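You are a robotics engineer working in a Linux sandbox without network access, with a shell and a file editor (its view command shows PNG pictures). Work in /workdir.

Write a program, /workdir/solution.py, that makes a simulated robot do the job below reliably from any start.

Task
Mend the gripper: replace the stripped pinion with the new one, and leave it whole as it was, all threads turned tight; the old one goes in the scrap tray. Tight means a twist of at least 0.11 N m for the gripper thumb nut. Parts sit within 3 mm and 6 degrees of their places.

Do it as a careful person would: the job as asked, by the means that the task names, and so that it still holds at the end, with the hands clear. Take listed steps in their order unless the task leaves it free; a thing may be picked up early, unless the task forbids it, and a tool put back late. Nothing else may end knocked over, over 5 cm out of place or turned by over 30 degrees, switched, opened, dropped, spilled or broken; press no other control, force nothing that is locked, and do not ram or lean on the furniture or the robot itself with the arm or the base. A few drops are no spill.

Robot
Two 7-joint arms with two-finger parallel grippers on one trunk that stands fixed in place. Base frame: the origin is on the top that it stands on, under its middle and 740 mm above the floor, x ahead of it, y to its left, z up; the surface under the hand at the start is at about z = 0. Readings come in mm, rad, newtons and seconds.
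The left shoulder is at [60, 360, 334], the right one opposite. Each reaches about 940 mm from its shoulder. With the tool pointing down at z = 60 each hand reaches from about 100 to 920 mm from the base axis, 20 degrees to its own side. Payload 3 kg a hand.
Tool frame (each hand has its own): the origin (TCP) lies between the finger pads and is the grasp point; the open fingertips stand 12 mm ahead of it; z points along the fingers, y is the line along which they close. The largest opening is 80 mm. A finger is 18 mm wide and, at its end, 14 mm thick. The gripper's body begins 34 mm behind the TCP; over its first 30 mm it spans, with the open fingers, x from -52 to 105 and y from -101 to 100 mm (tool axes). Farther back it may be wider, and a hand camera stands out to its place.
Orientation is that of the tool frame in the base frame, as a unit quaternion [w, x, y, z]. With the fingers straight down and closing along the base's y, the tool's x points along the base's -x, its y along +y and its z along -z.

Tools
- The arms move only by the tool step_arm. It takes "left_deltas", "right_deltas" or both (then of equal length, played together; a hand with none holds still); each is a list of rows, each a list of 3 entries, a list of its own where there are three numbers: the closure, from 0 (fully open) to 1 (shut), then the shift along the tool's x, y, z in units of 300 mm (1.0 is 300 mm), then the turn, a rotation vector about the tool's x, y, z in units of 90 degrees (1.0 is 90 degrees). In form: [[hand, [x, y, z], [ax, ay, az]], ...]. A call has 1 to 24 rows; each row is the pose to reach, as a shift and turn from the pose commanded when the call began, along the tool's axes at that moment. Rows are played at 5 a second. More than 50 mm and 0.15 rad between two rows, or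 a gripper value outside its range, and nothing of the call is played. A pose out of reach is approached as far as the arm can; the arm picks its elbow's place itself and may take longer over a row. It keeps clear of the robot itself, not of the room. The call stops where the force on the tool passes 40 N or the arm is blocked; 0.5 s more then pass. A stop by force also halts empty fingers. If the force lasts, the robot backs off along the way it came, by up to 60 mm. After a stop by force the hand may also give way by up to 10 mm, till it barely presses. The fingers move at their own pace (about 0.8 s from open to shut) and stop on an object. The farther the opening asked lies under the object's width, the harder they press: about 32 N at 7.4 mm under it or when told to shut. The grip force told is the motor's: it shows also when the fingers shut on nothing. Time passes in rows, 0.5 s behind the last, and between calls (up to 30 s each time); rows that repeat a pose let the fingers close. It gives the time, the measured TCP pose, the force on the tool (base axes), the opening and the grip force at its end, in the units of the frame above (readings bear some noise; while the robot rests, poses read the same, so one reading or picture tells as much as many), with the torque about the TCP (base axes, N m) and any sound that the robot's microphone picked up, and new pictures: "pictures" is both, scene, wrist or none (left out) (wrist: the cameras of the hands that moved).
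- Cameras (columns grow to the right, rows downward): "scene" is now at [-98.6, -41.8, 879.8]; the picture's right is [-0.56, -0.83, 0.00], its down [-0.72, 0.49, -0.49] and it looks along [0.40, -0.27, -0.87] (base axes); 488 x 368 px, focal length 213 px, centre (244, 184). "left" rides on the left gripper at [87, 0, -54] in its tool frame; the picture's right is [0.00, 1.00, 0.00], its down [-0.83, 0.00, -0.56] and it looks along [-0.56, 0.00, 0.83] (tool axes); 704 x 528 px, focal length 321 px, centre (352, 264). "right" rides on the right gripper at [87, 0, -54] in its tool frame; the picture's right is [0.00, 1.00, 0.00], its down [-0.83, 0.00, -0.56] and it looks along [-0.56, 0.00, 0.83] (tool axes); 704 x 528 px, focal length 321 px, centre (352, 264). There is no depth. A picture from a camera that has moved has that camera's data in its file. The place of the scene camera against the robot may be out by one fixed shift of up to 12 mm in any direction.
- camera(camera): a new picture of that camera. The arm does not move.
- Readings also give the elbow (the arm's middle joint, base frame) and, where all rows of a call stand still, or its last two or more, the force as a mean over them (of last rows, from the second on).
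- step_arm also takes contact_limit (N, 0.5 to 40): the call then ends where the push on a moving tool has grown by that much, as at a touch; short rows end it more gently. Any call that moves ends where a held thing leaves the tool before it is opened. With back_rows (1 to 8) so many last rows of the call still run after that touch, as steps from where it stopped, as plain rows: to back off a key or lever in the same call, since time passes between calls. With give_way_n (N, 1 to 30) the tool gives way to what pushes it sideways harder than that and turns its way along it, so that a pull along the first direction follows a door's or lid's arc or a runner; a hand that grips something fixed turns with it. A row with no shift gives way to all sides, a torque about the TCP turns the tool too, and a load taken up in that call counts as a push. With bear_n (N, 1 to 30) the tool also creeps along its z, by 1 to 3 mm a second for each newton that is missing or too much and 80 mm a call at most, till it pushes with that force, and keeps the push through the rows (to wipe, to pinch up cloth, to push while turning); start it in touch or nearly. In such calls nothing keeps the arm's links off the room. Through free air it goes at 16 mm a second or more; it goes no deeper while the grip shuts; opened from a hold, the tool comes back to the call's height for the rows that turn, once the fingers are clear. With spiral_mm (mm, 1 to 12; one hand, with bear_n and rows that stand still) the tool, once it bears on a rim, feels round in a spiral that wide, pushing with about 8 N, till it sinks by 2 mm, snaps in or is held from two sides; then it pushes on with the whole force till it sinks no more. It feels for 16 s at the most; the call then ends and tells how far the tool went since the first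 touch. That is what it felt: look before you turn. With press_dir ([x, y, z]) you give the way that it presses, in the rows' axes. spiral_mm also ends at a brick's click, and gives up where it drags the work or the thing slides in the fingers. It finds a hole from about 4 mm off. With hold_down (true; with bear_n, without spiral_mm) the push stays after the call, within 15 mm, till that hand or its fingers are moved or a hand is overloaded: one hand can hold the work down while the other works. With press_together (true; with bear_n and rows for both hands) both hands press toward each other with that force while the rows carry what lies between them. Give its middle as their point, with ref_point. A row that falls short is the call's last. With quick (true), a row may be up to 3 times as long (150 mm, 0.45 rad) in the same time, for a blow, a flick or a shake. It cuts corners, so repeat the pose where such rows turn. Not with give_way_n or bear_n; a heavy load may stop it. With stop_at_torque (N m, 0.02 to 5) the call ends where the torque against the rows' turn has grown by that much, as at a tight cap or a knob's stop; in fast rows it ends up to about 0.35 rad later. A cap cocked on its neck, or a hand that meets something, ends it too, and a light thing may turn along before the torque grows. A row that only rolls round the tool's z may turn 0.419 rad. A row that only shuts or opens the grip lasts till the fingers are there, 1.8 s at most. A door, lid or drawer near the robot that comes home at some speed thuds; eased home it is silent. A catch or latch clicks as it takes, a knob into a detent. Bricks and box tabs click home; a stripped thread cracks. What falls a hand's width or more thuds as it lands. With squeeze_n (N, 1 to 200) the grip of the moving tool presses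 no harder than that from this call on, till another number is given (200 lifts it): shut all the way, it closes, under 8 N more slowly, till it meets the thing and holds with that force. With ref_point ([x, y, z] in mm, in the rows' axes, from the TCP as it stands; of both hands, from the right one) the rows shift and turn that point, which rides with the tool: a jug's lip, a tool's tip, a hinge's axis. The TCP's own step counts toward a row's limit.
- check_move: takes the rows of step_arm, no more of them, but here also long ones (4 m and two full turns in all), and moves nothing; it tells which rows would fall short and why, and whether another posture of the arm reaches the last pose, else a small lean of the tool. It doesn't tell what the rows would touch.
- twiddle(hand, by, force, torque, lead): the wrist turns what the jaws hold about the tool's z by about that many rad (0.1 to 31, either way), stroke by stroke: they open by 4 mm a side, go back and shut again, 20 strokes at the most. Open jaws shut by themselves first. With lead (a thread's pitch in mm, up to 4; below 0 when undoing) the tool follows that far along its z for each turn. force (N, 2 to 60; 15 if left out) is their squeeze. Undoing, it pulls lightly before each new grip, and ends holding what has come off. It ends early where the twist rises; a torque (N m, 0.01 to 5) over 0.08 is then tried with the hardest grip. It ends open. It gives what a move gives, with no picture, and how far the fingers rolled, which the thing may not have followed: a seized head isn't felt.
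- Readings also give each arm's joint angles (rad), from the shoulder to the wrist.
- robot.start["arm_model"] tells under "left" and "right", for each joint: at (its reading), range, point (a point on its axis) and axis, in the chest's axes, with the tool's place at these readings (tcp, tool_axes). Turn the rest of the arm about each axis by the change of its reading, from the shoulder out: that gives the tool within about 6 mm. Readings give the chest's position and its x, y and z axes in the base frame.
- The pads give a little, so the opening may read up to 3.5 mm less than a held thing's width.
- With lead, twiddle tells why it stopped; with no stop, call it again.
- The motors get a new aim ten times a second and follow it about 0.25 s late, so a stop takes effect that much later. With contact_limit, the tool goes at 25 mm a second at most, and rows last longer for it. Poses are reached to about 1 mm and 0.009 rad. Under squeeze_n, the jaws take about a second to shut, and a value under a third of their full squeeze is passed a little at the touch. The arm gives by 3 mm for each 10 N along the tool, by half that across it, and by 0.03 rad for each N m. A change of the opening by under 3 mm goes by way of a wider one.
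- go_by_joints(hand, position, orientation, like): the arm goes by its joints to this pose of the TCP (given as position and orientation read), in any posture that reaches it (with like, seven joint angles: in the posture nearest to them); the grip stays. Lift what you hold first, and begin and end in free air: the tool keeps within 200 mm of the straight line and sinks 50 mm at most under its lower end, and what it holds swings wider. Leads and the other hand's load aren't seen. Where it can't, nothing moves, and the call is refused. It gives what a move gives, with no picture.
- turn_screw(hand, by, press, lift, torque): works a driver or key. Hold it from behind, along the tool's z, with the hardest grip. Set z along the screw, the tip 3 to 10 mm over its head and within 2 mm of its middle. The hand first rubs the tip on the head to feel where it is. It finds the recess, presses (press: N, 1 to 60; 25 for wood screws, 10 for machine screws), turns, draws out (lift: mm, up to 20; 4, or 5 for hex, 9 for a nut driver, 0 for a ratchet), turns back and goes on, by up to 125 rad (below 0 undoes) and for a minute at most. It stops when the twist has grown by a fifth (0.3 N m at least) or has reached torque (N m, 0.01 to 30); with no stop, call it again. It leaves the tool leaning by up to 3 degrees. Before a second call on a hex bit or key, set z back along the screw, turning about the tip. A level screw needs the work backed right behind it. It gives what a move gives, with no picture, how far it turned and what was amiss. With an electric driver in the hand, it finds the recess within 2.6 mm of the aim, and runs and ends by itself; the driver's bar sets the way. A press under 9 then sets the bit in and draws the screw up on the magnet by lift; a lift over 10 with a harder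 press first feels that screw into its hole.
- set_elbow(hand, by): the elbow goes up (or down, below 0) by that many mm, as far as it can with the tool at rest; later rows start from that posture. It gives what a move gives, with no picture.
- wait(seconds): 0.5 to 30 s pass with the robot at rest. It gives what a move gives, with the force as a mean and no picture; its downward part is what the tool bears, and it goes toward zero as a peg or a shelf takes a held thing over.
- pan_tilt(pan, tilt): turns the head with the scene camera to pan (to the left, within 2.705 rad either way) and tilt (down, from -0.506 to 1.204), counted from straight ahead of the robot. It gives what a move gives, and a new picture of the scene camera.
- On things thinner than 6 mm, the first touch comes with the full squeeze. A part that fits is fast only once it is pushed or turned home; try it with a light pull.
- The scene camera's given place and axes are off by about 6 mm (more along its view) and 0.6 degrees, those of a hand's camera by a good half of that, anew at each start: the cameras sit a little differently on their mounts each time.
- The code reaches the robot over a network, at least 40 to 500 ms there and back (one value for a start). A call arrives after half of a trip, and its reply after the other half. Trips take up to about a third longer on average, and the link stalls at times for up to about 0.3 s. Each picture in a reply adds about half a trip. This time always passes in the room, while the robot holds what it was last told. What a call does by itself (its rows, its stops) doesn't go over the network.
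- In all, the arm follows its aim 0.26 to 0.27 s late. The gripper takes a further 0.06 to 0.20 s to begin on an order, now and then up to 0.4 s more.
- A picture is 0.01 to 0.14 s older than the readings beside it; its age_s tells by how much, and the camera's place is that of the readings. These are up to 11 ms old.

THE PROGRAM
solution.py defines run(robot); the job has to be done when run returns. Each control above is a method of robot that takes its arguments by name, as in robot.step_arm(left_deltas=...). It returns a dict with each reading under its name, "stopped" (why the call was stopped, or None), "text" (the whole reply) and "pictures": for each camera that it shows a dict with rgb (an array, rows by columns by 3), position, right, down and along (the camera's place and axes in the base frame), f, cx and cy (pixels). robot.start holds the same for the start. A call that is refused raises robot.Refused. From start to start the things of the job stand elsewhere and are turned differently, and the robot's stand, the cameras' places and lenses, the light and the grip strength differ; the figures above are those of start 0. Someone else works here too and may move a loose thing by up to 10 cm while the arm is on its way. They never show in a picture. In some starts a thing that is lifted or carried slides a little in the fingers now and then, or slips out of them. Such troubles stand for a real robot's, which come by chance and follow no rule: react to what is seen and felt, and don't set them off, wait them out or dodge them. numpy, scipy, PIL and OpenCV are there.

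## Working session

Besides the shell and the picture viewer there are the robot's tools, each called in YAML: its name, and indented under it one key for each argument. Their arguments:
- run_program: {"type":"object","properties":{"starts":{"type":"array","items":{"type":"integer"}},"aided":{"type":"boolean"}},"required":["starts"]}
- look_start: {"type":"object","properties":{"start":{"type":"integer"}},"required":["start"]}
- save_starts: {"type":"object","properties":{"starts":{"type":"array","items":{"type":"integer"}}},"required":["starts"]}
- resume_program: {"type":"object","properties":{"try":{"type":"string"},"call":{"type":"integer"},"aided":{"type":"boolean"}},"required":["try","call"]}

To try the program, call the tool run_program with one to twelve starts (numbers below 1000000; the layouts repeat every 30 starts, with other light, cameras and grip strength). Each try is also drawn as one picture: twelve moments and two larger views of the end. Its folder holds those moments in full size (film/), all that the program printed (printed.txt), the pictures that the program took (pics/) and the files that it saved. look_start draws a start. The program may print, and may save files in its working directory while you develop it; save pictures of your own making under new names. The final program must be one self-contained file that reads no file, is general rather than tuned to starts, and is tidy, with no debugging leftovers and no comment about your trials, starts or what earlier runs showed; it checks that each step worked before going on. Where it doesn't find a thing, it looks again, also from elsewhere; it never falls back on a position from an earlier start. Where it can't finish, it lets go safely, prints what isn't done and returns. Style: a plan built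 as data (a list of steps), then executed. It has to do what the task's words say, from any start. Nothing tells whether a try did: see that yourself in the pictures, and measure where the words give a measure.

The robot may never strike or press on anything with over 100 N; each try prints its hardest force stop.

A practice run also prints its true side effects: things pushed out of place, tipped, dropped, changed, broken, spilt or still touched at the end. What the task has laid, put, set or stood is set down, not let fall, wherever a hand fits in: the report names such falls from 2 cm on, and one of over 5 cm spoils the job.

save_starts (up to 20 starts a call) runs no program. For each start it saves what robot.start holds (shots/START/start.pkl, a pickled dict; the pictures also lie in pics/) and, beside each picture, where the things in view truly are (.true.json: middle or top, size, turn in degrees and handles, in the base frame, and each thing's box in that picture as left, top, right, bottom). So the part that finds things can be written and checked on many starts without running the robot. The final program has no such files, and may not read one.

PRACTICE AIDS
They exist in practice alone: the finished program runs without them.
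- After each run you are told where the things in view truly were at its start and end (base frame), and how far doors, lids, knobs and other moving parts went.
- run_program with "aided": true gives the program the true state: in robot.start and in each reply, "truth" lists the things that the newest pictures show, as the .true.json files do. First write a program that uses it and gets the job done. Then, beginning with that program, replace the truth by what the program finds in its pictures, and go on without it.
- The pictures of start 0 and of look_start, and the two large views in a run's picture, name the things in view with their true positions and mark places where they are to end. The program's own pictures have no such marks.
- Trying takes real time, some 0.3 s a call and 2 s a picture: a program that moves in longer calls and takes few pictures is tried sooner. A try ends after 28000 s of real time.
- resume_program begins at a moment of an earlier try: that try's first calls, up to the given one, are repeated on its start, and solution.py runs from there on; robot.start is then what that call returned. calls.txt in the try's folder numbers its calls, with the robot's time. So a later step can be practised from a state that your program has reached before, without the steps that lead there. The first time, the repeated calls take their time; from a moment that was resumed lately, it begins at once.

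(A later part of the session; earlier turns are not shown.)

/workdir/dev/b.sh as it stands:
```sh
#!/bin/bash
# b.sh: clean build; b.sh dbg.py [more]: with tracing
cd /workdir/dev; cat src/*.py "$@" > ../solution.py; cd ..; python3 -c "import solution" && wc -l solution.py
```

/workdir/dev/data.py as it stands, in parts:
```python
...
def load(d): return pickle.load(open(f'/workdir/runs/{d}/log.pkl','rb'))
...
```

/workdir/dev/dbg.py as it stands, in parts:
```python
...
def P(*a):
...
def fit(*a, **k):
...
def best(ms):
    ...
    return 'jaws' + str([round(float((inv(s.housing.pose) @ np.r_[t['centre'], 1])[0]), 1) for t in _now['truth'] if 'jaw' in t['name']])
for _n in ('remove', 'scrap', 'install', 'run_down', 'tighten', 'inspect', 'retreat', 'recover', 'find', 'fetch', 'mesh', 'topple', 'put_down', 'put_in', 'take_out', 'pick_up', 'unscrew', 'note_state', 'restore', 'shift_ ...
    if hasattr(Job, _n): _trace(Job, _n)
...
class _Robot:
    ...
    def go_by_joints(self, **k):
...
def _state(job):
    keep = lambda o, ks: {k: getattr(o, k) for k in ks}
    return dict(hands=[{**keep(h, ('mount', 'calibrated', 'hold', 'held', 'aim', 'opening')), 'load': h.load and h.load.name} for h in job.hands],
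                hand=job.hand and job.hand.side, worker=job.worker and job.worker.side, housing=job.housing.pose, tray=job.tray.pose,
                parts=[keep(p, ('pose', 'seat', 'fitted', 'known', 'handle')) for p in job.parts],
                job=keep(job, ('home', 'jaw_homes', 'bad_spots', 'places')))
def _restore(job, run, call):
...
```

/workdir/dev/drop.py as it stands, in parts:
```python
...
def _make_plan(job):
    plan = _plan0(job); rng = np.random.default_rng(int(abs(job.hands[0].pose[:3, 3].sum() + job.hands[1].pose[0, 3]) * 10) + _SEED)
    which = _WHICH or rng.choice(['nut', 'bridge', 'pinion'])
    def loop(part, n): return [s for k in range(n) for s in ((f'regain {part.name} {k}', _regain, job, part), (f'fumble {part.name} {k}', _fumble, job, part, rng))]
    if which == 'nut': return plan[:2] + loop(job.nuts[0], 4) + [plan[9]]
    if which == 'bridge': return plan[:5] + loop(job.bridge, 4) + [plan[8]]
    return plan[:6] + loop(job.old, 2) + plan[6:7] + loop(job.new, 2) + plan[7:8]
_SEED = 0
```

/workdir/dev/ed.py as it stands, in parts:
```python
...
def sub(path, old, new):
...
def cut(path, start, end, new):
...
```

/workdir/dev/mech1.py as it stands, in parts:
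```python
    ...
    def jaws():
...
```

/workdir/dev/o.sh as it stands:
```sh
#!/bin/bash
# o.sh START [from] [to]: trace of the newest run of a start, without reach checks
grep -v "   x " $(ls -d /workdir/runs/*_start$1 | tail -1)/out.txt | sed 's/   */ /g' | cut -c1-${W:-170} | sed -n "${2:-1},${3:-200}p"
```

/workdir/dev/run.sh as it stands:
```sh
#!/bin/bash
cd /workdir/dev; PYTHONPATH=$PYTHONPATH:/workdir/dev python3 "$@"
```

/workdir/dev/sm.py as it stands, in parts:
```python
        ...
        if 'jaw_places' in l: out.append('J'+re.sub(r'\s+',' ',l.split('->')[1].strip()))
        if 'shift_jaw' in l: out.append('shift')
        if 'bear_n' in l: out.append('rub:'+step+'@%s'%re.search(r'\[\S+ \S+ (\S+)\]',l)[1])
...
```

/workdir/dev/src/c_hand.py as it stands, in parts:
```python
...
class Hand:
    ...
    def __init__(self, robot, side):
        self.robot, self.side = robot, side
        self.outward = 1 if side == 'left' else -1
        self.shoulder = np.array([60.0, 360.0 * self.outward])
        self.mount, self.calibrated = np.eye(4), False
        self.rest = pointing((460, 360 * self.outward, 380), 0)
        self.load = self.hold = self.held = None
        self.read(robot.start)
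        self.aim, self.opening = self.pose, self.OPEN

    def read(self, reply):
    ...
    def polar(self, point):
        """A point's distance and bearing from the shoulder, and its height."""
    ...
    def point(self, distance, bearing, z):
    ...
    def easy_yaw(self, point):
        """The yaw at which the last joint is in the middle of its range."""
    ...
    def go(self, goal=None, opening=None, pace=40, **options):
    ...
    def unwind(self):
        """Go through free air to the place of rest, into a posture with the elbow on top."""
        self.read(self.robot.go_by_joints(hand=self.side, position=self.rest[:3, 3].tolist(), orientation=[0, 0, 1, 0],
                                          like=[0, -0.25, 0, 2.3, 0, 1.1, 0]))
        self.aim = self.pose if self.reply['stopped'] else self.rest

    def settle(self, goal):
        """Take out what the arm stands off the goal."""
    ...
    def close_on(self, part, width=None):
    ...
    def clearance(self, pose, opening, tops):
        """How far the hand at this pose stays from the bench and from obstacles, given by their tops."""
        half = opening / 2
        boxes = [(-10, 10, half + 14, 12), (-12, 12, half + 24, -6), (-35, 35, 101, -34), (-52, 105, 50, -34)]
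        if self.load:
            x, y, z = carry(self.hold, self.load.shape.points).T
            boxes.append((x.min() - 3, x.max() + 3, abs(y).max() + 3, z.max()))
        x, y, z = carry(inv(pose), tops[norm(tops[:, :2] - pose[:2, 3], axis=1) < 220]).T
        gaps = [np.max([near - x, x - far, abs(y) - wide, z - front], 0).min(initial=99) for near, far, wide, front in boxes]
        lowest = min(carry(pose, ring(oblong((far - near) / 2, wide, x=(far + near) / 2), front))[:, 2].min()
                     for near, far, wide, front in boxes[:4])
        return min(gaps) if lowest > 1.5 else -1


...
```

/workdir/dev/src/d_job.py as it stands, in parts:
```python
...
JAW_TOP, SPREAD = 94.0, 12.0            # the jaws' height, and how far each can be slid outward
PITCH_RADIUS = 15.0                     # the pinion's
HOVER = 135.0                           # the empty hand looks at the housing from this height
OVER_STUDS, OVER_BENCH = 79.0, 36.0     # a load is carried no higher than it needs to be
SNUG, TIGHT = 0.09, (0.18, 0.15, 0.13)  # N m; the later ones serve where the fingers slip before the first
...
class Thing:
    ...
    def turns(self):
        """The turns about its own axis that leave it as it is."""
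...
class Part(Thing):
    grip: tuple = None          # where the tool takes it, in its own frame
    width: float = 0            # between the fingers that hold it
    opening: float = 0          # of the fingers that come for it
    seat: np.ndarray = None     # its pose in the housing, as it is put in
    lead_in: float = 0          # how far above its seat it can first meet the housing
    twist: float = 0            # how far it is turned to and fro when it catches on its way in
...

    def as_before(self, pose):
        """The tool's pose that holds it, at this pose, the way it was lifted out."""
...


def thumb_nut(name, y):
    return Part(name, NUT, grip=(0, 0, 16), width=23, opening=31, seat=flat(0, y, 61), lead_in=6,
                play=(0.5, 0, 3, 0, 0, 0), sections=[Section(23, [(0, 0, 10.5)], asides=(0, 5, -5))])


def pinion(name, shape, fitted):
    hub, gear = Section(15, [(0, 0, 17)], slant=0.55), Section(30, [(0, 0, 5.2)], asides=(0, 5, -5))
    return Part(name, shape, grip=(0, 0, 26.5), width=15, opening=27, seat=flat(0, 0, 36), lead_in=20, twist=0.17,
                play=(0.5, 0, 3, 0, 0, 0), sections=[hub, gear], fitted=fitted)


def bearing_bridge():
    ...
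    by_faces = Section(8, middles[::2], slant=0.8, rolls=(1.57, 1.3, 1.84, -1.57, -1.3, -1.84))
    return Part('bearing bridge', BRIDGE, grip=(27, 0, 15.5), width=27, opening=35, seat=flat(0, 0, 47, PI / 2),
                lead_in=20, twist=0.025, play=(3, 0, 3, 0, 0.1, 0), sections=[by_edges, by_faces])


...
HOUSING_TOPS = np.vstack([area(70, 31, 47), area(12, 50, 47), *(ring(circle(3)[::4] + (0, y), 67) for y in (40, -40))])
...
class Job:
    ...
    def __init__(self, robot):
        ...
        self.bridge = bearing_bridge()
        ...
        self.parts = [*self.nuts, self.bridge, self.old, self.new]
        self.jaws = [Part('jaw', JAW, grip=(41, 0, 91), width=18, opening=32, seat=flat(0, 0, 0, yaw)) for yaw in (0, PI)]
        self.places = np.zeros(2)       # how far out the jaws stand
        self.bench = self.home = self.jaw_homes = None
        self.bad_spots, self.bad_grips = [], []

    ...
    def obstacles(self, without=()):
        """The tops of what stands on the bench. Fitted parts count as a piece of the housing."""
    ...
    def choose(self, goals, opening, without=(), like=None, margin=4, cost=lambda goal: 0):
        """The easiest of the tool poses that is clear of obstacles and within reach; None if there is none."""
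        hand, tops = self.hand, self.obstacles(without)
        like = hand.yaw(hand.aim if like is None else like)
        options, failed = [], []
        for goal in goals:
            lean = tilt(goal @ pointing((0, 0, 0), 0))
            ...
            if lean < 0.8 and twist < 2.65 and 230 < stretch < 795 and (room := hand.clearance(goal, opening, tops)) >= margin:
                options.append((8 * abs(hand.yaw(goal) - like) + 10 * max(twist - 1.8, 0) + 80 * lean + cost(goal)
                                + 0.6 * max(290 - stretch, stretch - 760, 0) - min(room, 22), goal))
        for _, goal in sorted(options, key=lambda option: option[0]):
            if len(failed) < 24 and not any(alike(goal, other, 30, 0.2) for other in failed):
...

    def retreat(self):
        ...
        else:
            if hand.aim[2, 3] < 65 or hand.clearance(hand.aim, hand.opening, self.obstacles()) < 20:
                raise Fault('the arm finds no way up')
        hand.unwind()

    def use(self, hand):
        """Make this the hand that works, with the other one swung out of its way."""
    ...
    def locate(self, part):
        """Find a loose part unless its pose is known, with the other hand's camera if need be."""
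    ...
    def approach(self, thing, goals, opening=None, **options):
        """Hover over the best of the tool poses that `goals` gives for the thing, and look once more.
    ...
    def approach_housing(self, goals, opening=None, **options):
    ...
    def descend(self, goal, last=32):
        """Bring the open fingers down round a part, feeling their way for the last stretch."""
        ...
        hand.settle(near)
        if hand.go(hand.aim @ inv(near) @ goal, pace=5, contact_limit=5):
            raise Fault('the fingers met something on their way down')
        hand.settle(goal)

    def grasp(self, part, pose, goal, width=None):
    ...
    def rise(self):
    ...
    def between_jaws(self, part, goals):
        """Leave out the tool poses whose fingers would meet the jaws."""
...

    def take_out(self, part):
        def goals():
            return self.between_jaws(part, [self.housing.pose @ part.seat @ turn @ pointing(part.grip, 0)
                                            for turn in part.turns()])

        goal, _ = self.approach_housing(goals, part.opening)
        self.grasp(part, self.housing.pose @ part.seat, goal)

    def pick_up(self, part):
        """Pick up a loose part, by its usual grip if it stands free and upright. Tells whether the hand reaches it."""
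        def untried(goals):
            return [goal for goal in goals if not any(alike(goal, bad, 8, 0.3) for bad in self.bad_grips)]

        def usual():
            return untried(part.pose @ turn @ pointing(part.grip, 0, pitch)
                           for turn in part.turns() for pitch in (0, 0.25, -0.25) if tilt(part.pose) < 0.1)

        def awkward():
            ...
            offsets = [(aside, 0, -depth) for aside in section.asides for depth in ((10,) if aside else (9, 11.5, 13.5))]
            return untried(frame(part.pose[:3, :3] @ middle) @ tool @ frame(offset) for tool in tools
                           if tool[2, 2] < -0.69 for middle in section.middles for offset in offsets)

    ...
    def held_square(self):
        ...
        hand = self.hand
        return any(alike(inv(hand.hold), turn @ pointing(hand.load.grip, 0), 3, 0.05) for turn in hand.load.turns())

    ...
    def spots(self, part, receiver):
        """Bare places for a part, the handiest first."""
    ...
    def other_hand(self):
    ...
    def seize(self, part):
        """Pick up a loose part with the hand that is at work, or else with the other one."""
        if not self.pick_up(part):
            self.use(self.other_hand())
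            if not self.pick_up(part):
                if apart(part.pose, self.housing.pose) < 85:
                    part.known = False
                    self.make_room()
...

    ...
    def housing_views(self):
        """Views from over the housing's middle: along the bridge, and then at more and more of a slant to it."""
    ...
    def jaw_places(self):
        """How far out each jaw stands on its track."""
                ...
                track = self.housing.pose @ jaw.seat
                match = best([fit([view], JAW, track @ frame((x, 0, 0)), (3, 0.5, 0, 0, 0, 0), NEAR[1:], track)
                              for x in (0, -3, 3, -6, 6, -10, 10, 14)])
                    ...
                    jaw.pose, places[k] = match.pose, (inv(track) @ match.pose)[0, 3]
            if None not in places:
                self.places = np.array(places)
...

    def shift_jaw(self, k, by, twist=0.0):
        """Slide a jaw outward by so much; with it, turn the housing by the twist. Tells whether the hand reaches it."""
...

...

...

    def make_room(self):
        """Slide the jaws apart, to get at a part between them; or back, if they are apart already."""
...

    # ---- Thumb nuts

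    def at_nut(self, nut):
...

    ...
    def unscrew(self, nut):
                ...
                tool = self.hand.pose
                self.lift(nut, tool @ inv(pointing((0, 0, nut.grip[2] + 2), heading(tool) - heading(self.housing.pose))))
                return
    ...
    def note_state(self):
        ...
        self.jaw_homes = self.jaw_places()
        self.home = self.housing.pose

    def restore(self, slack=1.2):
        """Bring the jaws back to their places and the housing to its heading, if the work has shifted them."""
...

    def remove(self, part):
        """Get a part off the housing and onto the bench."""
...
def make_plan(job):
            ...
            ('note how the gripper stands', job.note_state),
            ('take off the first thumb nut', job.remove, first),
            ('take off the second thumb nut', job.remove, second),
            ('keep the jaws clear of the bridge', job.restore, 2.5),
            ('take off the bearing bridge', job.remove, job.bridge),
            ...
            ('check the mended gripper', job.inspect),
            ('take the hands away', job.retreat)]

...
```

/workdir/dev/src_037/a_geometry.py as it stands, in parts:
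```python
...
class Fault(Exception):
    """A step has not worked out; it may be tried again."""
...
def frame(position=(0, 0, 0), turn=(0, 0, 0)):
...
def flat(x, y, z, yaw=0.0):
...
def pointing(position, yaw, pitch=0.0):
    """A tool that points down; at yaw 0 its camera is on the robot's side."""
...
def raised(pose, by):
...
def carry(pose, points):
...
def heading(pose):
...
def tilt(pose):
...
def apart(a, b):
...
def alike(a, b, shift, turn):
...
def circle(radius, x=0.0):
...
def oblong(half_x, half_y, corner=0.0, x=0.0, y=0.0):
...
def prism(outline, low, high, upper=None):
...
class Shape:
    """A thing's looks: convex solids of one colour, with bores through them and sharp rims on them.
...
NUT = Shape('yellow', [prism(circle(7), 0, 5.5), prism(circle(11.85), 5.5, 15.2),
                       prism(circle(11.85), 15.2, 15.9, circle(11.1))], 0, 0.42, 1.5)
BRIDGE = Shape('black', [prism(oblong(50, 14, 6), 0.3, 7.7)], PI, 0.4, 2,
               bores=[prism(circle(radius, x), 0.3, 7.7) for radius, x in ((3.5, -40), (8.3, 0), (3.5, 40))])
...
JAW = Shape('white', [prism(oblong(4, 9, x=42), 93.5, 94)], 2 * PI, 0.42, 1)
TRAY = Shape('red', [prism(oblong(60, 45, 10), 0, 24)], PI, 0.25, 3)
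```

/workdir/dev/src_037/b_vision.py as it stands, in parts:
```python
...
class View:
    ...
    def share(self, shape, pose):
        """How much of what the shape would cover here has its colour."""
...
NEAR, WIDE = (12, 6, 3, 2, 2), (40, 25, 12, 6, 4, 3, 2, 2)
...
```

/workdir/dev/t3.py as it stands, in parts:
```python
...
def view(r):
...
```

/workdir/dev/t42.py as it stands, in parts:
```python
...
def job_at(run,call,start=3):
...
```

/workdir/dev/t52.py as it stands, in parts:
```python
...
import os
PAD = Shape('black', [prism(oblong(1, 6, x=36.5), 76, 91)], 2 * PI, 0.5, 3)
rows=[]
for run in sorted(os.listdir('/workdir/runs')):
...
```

```bash
cd /workdir/dev; cp -r src src_038; cat ed.py; cat > e42.py <<'E'
from ed import *
sub(A,"TRAY = Shape(","PAD = Shape('black', [prism(oblong(1, 6, x=36.5), 76, 91)], 2 * PI, 0.5, 3)\nTRAY = Shape(")
# rest
sub(C,"self.rest = pointing((460, 360 * self.outward, 380), 0)","self.rest = pointing(self.point(380, 0.45 * self.outward, 390), 0.45 * self.outward)")
cut(C,"        self.read(self.robot.go_by_joints(","        self.aim = self.pose if self.reply['stopped'] else self.rest",
"""        x, y, z, w = Rotation.from_matrix(self.rest[:3, :3]).as_quat().tolist()
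        self.read(self.robot.go_by_joints(hand=self.side, position=self.rest[:3, 3].tolist(), orientation=[w, x, y, z],
                                          like=[heading(self.rest), -0.4, 0, 2.4, 0, 1.2, 0]))
""")
sub(D,"OVER_STUDS, OVER_BENCH = 79.0, 36.0","OVER_STUDS, OVER_BENCH = 83.0, 36.0")
# grips
sub(D,"    grip: tuple = None          # where the tool takes it, in its own frame","    grips: list = None          # where the tool takes it, in its own frame")
sub(D,'''    def as_before(self, pose):''','''    def handles(self, pose, pitches=(0,)):
        """The tool's poses that hold it, at this pose, by its usual grip."""
        return [pose @ turn @ pointing(grip, 0, pitch) for turn, grip, pitch in product(self.turns(), self.grips, pitches)]

    def as_before(self, pose):''')
sub(D,"grip=(0, 0, 16), width=23","grips=[(0, 0, 16)], width=23")
sub(D,"grip=(0, 0, 26.5), width=15","grips=[(0, 0, 26.5)], width=15")
sub(D,"""    return Part('bearing bridge', BRIDGE, grip=(27, 0, 15.5), width=27, opening=35, seat=flat(0, 0, 47, PI / 2),
                lead_in=20, twist=0.025, play=(3, 0, 3, 0, 0.1, 0), sections=[by_edges, by_faces])""",
"""    return Part('bearing bridge', BRIDGE, grips=[(27, 0, 14), (-27, 0, 14)], width=27, opening=35, lead_in=20,
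                seat=flat(0, 0, 47, PI / 2), twist=0.025, play=(3, 0, 3, 0, 0.1, 0), sections=[by_edges, by_faces])""")
sub(D,"Part('jaw', JAW, grip=(41, 0, 91), width=18, opening=32, seat=flat(0, 0, 0, yaw))","Part('jaw', JAW, width=18, opening=32, seat=flat(0, 0, 0, yaw))")
sub(D,"self.bench = self.home = self.jaw_homes = None","self.bench = self.home = self.left_at = self.jaw_homes = None")
cut(D,"    def take_out(self, part):","    def pick_up(self, part):",'''    def take_out(self, part):
        """Lift a part off its seat, holding it on the side toward which it will leave."""
        def goals():
            return self.between_jaws(part, part.handles(self.housing.pose @ part.seat))

        spot = next(self.spots(part, self.hand), self.housing.pose)
        goal, _ = self.approach_housing(goals, part.opening, cost=lambda goal: 0.6 * apart(goal, spot))
        self.grasp(part, self.housing.pose @ part.seat, goal)

    def untried(self, goals):
        return [goal for goal in goals if not any(alike(goal, bad, 8, 0.15) for bad in self.bad_grips)]

''')
sub(D,'''        def untried(goals):
            return [goal for goal in goals if not any(alike(goal, bad, 8, 0.3) for bad in self.bad_grips)]

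        def usual():
            return untried(part.pose @ turn @ pointing(part.grip, 0, pitch)
                           for turn in part.turns() for pitch in (0, 0.25, -0.25) if tilt(part.pose) < 0.1)
''','''        def usual():
            return self.untried(part.handles(part.pose, (0, 0.25, -0.25))) if tilt(part.pose) < 0.1 else []
''')
sub(D,"alike(goal, bad, 8, 0.15)","alike(goal, bad, 8, 0.3)")
sub(D,'''            return untried(frame(part.pose[:3, :3] @ middle) @ tool @ frame(offset) for tool in tools
                           if tool''','''            return self.untried(frame(part.pose[:3, :3] @ middle) @ tool @ frame(offset) for tool in tools
                                if tool''')
sub(D,"return any(alike(inv(hand.hold), turn @ pointing(hand.load.grip, 0), 3, 0.05) for turn in hand.load.turns())",
      "return any(alike(inv(hand.hold), handle, 3, 0.05) for handle in hand.load.handles(np.eye(4)))")
sub(D,"pointing((0, 0, nut.grip[2] + 2), heading(tool)","pointing((0, 0, NUT.height + 2), heading(tool)")
sub(D,'''        like = hand.yaw(hand.aim if like is None else like)
        options, failed = [], []
''','''        pull, like = (0.02, hand.aim) if like is None else (0.6, like)
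        options, failed = [], []
''')
sub(D,'''                options.append((8 * abs(hand.yaw(goal) - like) + 10 * max(twist - 1.8, 0) + 80 * lean + cost(goal)
                                + 0.6 * max(290 - stretch, stretch - 760, 0) - min(room, 22), goal))
''','''                change = 8 * abs(hand.yaw(goal) - hand.yaw(like)) + pull * apart(goal, like)
                strain = 10 * max(twist - 1.8, 0) + 80 * lean + 0.6 * max(290 - stretch, stretch - 760, 0)
                options.append((change + strain + cost(goal) - min(room, 22), goal))
''')
sub(D,'''            if hand.aim[2, 3] < 65 or hand.clearance(hand.aim, hand.opening, self.obstacles()) < 20:
                raise Fault('the arm finds no way up')
''','''            if hand.aim[2, 3] < 65 or hand.clearance(hand.aim, hand.opening, self.obstacles()) < 20:
                if hand.aim[2, 3] > HOVER - 5:
                    hand.go(frame((-60, 0, 10)) @ hand.aim, pace=15, contact_limit=8)   # away from wall and leaflet
                raise Fault('the arm finds no way up')
''')
sub(D,'''        """Pick up a loose part with the hand that is at work, or else with the other one."""
''','''        """Pick up a loose part with the hand that is at work, or else with the other one."""
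        self.locate(part)
        if part is self.bridge and part is not self.hand.load and self.under_pad(part):
            part.known = False
            self.make_room()
''')
cut(D,"                match = best([fit([view], JAW, track","            if None not in places:",
'''                matches = [fit([view], JAW, track @ frame((x, 0, 0)), (3, 0.5, 0, 0, 0, 0), NEAR[1:], track)
                           for x in (0, -3, 3, -6, 6, -10, 10, 14)]
                matches = [match for match in matches if match.good and view.share(PAD, match.pose) > PAD.fair]
                if matches and places[k] is None:
                    places[k] = (inv(track) @ best(matches).pose)[0, 3]
''')
cut(D,"    def shift_jaw(self, k, by, twist=0.0):","    def make_room(self):",'''    def shift_jaw(self, k, by):
        """Slide a jaw outward by so much. Tells whether the hand reaches it."""
        hand, jaw = self.hand, self.jaws[k]

        def goals():
            return self.untried(self.housing.pose @ jaw.seat @ pointing((41 + self.places[k], 0, JAW_TOP - 3), yaw, pitch)
                                for yaw in (0, PI) for pitch in (0, 0.2, -0.2))

        goal, _ = self.approach(self.housing, goals, jaw.opening, without=[self.housing])
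        if goal is None:
            return False
        self.bad_grips.append(goal)
        self.descend(goal, 20)
        hand.close_on(jaw)
        move = frame(by * (self.housing.pose @ jaw.seat)[:3, 0])
        end = move @ hand.pose
        hand.go(move @ hand.aim, pace=1.5)
        hand.settle(end)
        hand.go(opening=jaw.opening)
        self.rise()
        self.bad_grips.pop()
        return True

    def under_pad(self, part):
        """Tells whether the part lies so close to a jaw that it would lift it by its pad."""
        x, y, z = carry(inv(self.housing.pose) @ part.pose, part.shape.points).T
        return self.places.mean() < SPREAD / 2 and ((abs(abs(x) - 38) < 6) & (abs(y) < 12) & (z > 40) & (z < 75)).any()

''')
sub(D,"    # ---- Thumb nuts\n",'''    # ---- The housing's place

    def roomiest(self):
        """The pose near its own in which the housing leaves the hand most room at the nuts."""
        hand, tops = self.hand, self.obstacles([self.housing])
        near = tops[norm(tops[:, :2] - self.home[:2, 3], axis=1) < 150, :2]

        def cost(pose):
            nuts = [carry(pose @ nut.seat, (0, 0, 12)) for nut in self.nuts]
            cramped = sum(max(250 - arm.polar(nut)[0], 0) for arm in self.hands for nut in nuts)
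            stretched = sum(max(hand.polar(nut)[0] - 730, 0) for nut in nuts)
            hindered = sum(hand.clearance(pointing(nut, hand.easy_yaw(nut) + yaw), 31, tops) < 12
                           for nut in nuts for yaw in np.arange(-6, 7) * 0.4)
            gap = norm(carry(pose, HOUSING_TOPS)[:, None, :2] - near, axis=2).min(initial=20)
            return cramped + stretched + 6 * hindered - 5 * gap + 0.6 * apart(pose, self.home)

        return min((flat(x, y, 0) @ self.home for x, y in [(0, 0), *circle(20)[::2], *circle(40)]), key=cost)

    def slide_housing(self, place):
        """Slide the housing over the bench by its bridge. Tells whether the hand reaches that."""
        hand, bridge, housing = self.hand, self.bridge, self.housing

        def goals():
            handles = zip(*(bridge.handles(raised(pose @ bridge.seat, 1.5)) for pose in (housing.pose, place)))
            return self.untried(start for start, end in handles if self.choose([end], bridge.opening, [housing]) is not None)

        goal, _ = self.approach(housing, goals, bridge.opening, without=[housing])
        if goal is None:
            return False
        self.bad_grips.append(goal)
        self.descend(goal, 42)
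        hand.close_on(bridge)
        start = hand.aim
        hand.go(place @ inv(housing.pose) @ start, pace=4, contact_limit=10)
        self.left_at = housing.pose = flat(*(hand.aim @ inv(start) @ housing.pose)[:2, 3], 0,
                                           heading(hand.aim @ inv(start) @ housing.pose))
        hand.go(opening=bridge.opening)
        self.rise()
        self.bad_grips.pop()
        return True

    def bring_housing(self, whereto):
        """Bring the housing near the pose that `whereto` gives, as far as the hand can."""
        self.use(self.worker)
        for slides_left in (2, 1, 0):
            next(self.housing_views(), None)
            if apart(self.housing.pose, self.left_at) > 35:     # someone else has given it a new place
                self.home = frame(self.housing.pose[:3, 3] - self.left_at[:3, 3]) @ self.home
            self.left_at, place = self.housing.pose, whereto()
            if alike(self.housing.pose, place, 12, 0.17) or not (slides_left and self.slide_housing(place)):
                return

    # ---- Thumb nuts
''')
sub(D,"        self.home = self.housing.pose\n","        self.home = self.left_at = self.housing.pose\n")
cut(D,"    def restore(self, slack=1.2):","    def remove(self, part):",'''    def arrange(self):
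        """Set the housing straight, and where the hand has room to work on it."""
        self.bring_housing(self.roomiest)

    def put_back(self):
        self.bring_housing(lambda: self.home)
        if not alike(self.housing.pose, self.home, 35, 0.4):
            self.worker = self.other_hand()
            raise Fault('the housing does not come back to its place')

    def restore(self, slack=1.2):
        """Bring the jaws back to their places, if the work has shifted them."""
        self.use(self.worker)
        for rounds_left in range(4, -1, -1):
            shifts = self.jaw_homes - self.jaw_places()
            if abs(shifts).max() < slack + (not rounds_left):
                self.new.seat = flat(0, 0, self.new.seat[2, 3], self.places.mean() / PITCH_RADIUS)
                return
            for k in np.argsort(-abs(shifts)):
                if not rounds_left or self.shift_jaw(k, shifts[k]):
                    break
        self.worker = self.other_hand()
        raise Fault('the jaws do not come to their places')

''')
sub(D,'''            ('take off the first thumb nut', job.remove, first),
            ('take off the second thumb nut', job.remove, second),
''','''            ('give the hand room at the gripper', job.arrange),
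            ('take off the first thumb nut', job.remove, first),
            ('keep the gripper straight', job.arrange),
            ('take off the second thumb nut', job.remove, second),
            ('set the gripper straight again', job.arrange),
''')
sub(D,'''            ('take the hands away', job.retreat)]''','''            ('put the gripper back in its place', job.put_back),
            ('take the hands away', job.retreat)]''')
E
./run.sh e42.py && ./b.sh && cat > t54.py <<'E'
from t42 import *
import os
for run in sorted(os.listdir('/workdir/runs')):
    if run[:3] not in ('038','037') or not os.path.exists(f'/workdir/runs/{run}/states.pkl'): continue
    with open(f'/workdir/runs/{run}/states.pkl','rb') as f:
        pickle.load(f)
        while True:
            c,title,st=pickle.load(f)
            if 'first' in title: break
    job=job_at(run,c); t=time.time(); p=job.roomiest()
    print(run,job.hand.side,job.home[:2,3].round(),(p-job.home)[:2,3].round(),round(time.time()-t,1))
E
./run.sh t54.py
```

```text
A, B, C, D = ['/workdir/dev/src/' + n for n in ('a_geometry.py', 'b_vision.py', 'c_hand.py', 'd_job.py')]
def sub(path, old, new):
    s = open(path).read()
    assert s.count(old) == 1, (path, old[:60], s.count(old))
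    open(path, 'w').write(s.replace(old, new))
def cut(path, start, end, new):
    s = open(path).read()
    assert s.count(start) == 1, (path, start[:60], s.count(start))
    a = s.index(start); b = s.index(end, a)
    open(path, 'w').write(s[:a] + new + s[b:])
1711 solution.py
038_start1204 left [ 210. -230.] [28. 28.] 0.7
038_start1210 right [330.  56.] [0. 0.] 1.0
038_start1211 left [ 322. -161.] [0. 0.] 0.8
038_start1212 left [305. -65.] [-20.   0.] 0.9
038_start1213 right [124. 125.] [ 10. -39.] 0.6
038_start1214 left [ 405. -162.] [-40.   0.] 0.9
038_start1215 left [ 310. -293.] [10. 17.] 0.7
038_start1216 right [350.  34.] [0. 0.] 0.7
038_start1217 left [ 211. -191.] [20. 35.] 0.8
038_start1218 left [ 320. -121.] [0. 0.] 0.6
038_start1226 left [ 170. -170.] [20. 35.] 0.6
038_start1227 left [ 361. -153.] [0. 0.] 0.6
```

```bash
cd /workdir/dev; python3 - <<'E'
import re
s=open('dbg.py').read()
s=s.replace("job=keep(job, ('home', 'jaw_homes', 'bad_spots', 'places'))","job=keep(job, ('home', 'left_at', 'jaw_homes', 'bad_spots', 'places'))")
s=s.replace("'shift_jaw', 'make_room')","'shift_jaw', 'make_room', 'arrange', 'put_back', 'slide_housing')")
open('dbg.py','w').write(s)
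E
cat > x1.py <<'E'

def _probe(job):
    hand = job.hand
    for y in (27, -27, 44, -44):
        def goals(): return [job.housing.pose @ job.bridge.seat @ turn @ pointing((y, 0, 16), 0) for turn in job.bridge.turns()]
        goal, _ = job.approach_housing(goals, 37)
        job.descend(goal, 42)
        z0 = hand.pose[2, 3]
        t = hand.go(raised(hand.aim, -12), pace=0.5, contact_limit=2)
        P('PROBE', y, 'from', z0, 'touch', t, 'z', hand.pose[2, 3], 'F', hand.push, hand.reply[hand.side + '_ft_torque'], 'heading', heading(hand.pose), 'rel', carry(inv(job.housing.pose), hand.pose[:3, 3]))
        job.rise()
_plan0 = _make_plan
def _make_plan(job):
    plan = _plan0(job)
    return plan[:2] + [('probe', _probe, job), ('slide', job.bring_housing, lambda: flat(-30, 20, 0) @ job.home @ flat(0, 0, 0, 0.3)), plan[-2], plan[-1]]
E
./b.sh dbg.py x1.py
```

```text
1883 solution.py
```

run_program:
  starts: [1227]
  aided: true

```text
start 1227: the program ran to its end; ended at 189 s after 154 calls; force stops 0; side effects: none; picture: runs/039_start1227/film.png
truly, at the start (base frame, mm): gripper housing middle [360.0, -152.0, 33.0], turned -124.0 degrees; gripper jaw middle [346.0, -159.0, 65.0], turned -124.0 degrees; gripper jaw middle [375.0, -146.0, 65.0], turned 56.0 degrees; pinion middle [330.0, 140.0, 20.0], turned -109.0 degrees; bearing bridge middle [360.0, -152.0, 51.0], turned -124.0 degrees; gripper thumb nut middle [327.0, -130.0, 63.0], turned -124.0 degrees; gripper thumb nut middle [394.0, -175.0, 63.0], turned -124.0 degrees; stripped pinion middle [360.0, -152.0, 48.0], turned -124.0 degrees; grip scrap tray top [344.0, -410.0, 4.0], turned -76.0 degrees; gripper leaflet middle [595.0, -76.0, 133.0], turned -88.0 degrees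; scrap tray middle [344.0, -410.0, 12.0], turned -76.0 degrees; pinion board middle [345.0, 110.0, 7.0], turned -87.0 degrees
truly, at the end (base frame, mm): gripper housing middle [359.0, -152.0, 33.0], turned -123.0 degrees; gripper jaw middle [345.0, -159.0, 65.0], turned -123.0 degrees; gripper jaw middle [373.0, -145.0, 65.0], turned 57.0 degrees; pinion middle [330.0, 140.0, 20.0], turned -109.0 degrees; bearing bridge middle [359.0, -152.0, 51.0], turned -123.0 degrees; gripper thumb nut middle [325.0, -130.0, 63.0], turned -123.0 degrees; gripper thumb nut middle [392.0, -174.0, 63.0], turned -123.0 degrees; stripped pinion middle [359.0, -152.0, 48.0], turned -123.0 degrees; grip scrap tray top [344.0, -410.0, 4.0], turned -76.0 degrees
The gripper is mended, and the stripped pinion is in the scrap tray.
```

```bash
cd /workdir/dev; ./o.sh 1227 10 80 | cut -c1-200
```

```text
 54.5 c33 share . (360.0 -152.9 0.0 y56.2 t0) -> 1.00 
 54.5 c33 share . (360.0 -152.9 0.0 y56.2 t0) -> 1.00 
 54.5 c33 share . (360.0 -152.5 0.0 y-123.8 t0) -> 1.00 
 54.5 c33 share . (360.0 -152.5 0.0 y-123.8 t0) -> 1.00 
 54.5 c33 jaw_places -> [-0.3 -0.1] 
 54.5 c33 STEP probe [1.157, 0.412, -0.119]
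 58.3 c37 track gripper housing . -> True q0.57 #12 (360.4 -152.5 0.0 y56.2 t0) err[ 0.4 -0.5 -0. ] y0 T0 jaws[-13.4, 13.5]
 70.6 c46 ! {'contact_limit': 2} row 11 (left hand): the force on the tool changed b [381.8, -168.3, 59.0] yaw -0.59 F [0.3, -0.8, 0.4] w 36.7
 70.6 c46 PROBE 27 from 62.9 touch True z 59.0 F 0.4 [0.0, 0.01, 0.03] heading -0.5865544779106473 rel [ -1.2 -26.6 59. ]
 75.0 c51 track gripper housing . -> True q0.69 #13 (360.4 -152.7 0.0 y56.3 t0) err[ 0.4 -0.7 -0. ] y0 T0 jaws[-13.3, 13.7]
 87.7 c60 ! {'contact_limit': 2} row 13 (left hand): the force on the tool changed b [338.3, -138.2, 59.0] yaw -0.59 F [-0.2, 0.0, 0.3] w 36.7
 87.7 c60 PROBE -27 from 63.2 touch True z 59.0 F 0.3 [0.03, -0.01, -0.01] heading -0.5865544779106473 rel [-0.2 26.4 59. ]
 92.1 c65 track gripper housing . -> True q0.61 #14 (360.4 -152.5 0.0 y56.3 t0) err[ 0.4 -0.5 -0. ] y0 T0 jaws[-13.4, 13.5]
 109.0 c76 PROBE 44 from 62.6 touch False z 50.9 F -0.2 [0.02, -0.02, 0.02] heading -0.5922928710374052 rel [ 0.5 -44.6 50.9]
 113.7 c81 track gripper housing . -> True q0.69 #15 (360.2 -152.4 0.0 y56.2 t0) err[ 0.2 -0.4 -0. ] y0 T0 jaws[-13.4, 13.6]
 127.7 c89 PROBE -44 from 63.3 touch False z 51.4 F 0.5 [-0.02, -0.02, -0.02] heading -0.5903848978454842 rel [ 0.5 43.5 51.4]
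 129.2 c90 STEP slide [1.091, 0.393, -0.014]
 132.2 c94 track gripper housing . -> True q0.66 #16 (360.5 -152.6 0.0 y56.1 t0) err[ 0.5 -0.6 -0. ] y0 T0 jaws[-13.4, 13.6]
 132.2 c94 slide_housing (330.2 -132.7 0.0 y73.4 t0)
 136.2 c102 track gripper housing . -> True q0.70 #17 (360.4 -152.8 0.0 y56.1 t0) err[ 0.4 -0.8 -0. ] y0 T0 jaws[-13.2, 13.8]
 156.3 c119 track gripper housing . -> True q0.67 #18 (330.4 -132.5 0.0 y73.4 t0) err[-0.6 -0.5 -0. ] y0 T0 jaws[-13.4, 13.4]
 156.3 c119 STEP put the gripper back in its place [1.164, 0.339, -0.094]
 156.3 c119 put_back 
 158.9 c123 track gripper housing . -> True q0.67 #19 (330.4 -132.4 0.0 y73.4 t0) err[-0.6 -0.4 -0. ] y0 T0 jaws[-13.5, 13.2]
 158.9 c123 slide_housing (360.2 -152.7 0.0 y56.2 t0)
 164.3 c137 track gripper housing . -> True q0.66 #20 (330.7 -132.4 0.0 y73.4 t0) err[-0.3 -0.4 -0. ] y0 T0 jaws[-13.5, 13.2]
 176.1 c145 ! {'contact_limit': 10} row 9 (left hand): the force on the tool changed by [336.8, -137.6, 63.0] yaw -0.58 F [0.2, -0.8, 0.5] w 27.2
 181.7 c151 track gripper housing . -> True q0.66 #21 (358.7 -152.4 0.0 y56.7 t0) err[-0.3 -0.4 0. ] y-0 T0 jaws[-13.1, 14.0]
 181.7 c151 STEP take the hands away [1.045, 0.407, -0.007]
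 181.7 c151 retreat 
 187.8 c154 joints [0.19, -0.672, -0.531, 2.459, -0.333, 1.297, 0.304] [0.051, -0.62, -0.421, 2.459, -0.251, 1.267, 0.229] 
 187.8 c154 END drift (-0.5 1.4 0.0 y0.4 t0)
```

```bash
cd /workdir/dev; cat > e43.py <<'E'
from ed import *
sub(C,"like=[heading(self.rest),","like=[-heading(self.rest),")
sub(C,"return min(gaps) if lowest > 1.5 else -1","return min(gaps) if lowest > 1 else -1")
sub(D,"grips=[(27, 0, 14), (-27, 0, 14)]","grips=[(27, 0, 13.3), (-27, 0, 13.3)]")
sub(D,'''        if hand.go(hand.aim @ inv(near) @ goal, pace=5, contact_limit=5):
            raise Fault('the fingers met something on their way down')
        hand.settle(goal)
''','''        if not hand.go(hand.aim @ inv(near) @ goal, pace=5, contact_limit=5):
            hand.settle(goal)
        elif not alike(hand.pose, goal, 1.5, 0.03):
            raise Fault('the fingers met something on their way down')
''')
cut(D,"        start = hand.aim\n        hand.go(place @ inv(housing.pose) @ start","        hand.go(opening=bridge.opening)\n        self.rise()",
'''        hold = inv(hand.pose) @ housing.pose
        try:
            hand.go(place @ inv(housing.pose) @ hand.aim, pace=4, contact_limit=15)
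        finally:
            moved = hand.pose @ hold
            self.left_at = housing.pose = flat(*moved[:2, 3], 0, heading(moved))
''')
sub(D,"for slides_left in (2, 1, 0):","for slides_left in (3, 2, 1, 0):")
E
./run.sh e43.py; sed -i "/^_trace(View, 'share'/d" dbg.py; sed -i "s/        if 'shift_jaw' in l: out.append('shift')/        if 'shift_jaw' in l: out.append('shift')\n        if 'slide_housing' in l: out.append('SLIDE')/" sm.py; sed -i 's/plan\[:2\] + loop(job.nuts\[0\], 4) + \[plan\[9\]\]/plan[:3] + loop(job.nuts[0], 4) + [plan[12]]/; s/plan\[:5\] + loop(job.bridge, 4) + \[plan\[8\]\]/plan[:8] + loop(job.bridge, 4) + [plan[11]]/; s/plan\[:6\] + loop(job.old, 2) + plan\[6:7\] + loop(job.new, 2) + plan\[7:8\]/plan[:9] + loop(job.old, 2) + plan[9:10] + loop(job.new, 2) + plan[10:11]/' drop.py; tail -5 drop.py; ./b.sh dbg.py
```

```text
    def loop(part, n): return [s for k in range(n) for s in ((f'regain {part.name} {k}', _regain, job, part), (f'fumble {part.name} {k}', _fumble, job, part, rng))]
    if which == 'nut': return plan[:3] + loop(job.nuts[0], 4) + [plan[12]]
    if which == 'bridge': return plan[:8] + loop(job.bridge, 4) + [plan[11]]
    return plan[:9] + loop(job.old, 2) + plan[9:10] + loop(job.new, 2) + plan[10:11]
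_SEED = 0
1870 solution.py
```

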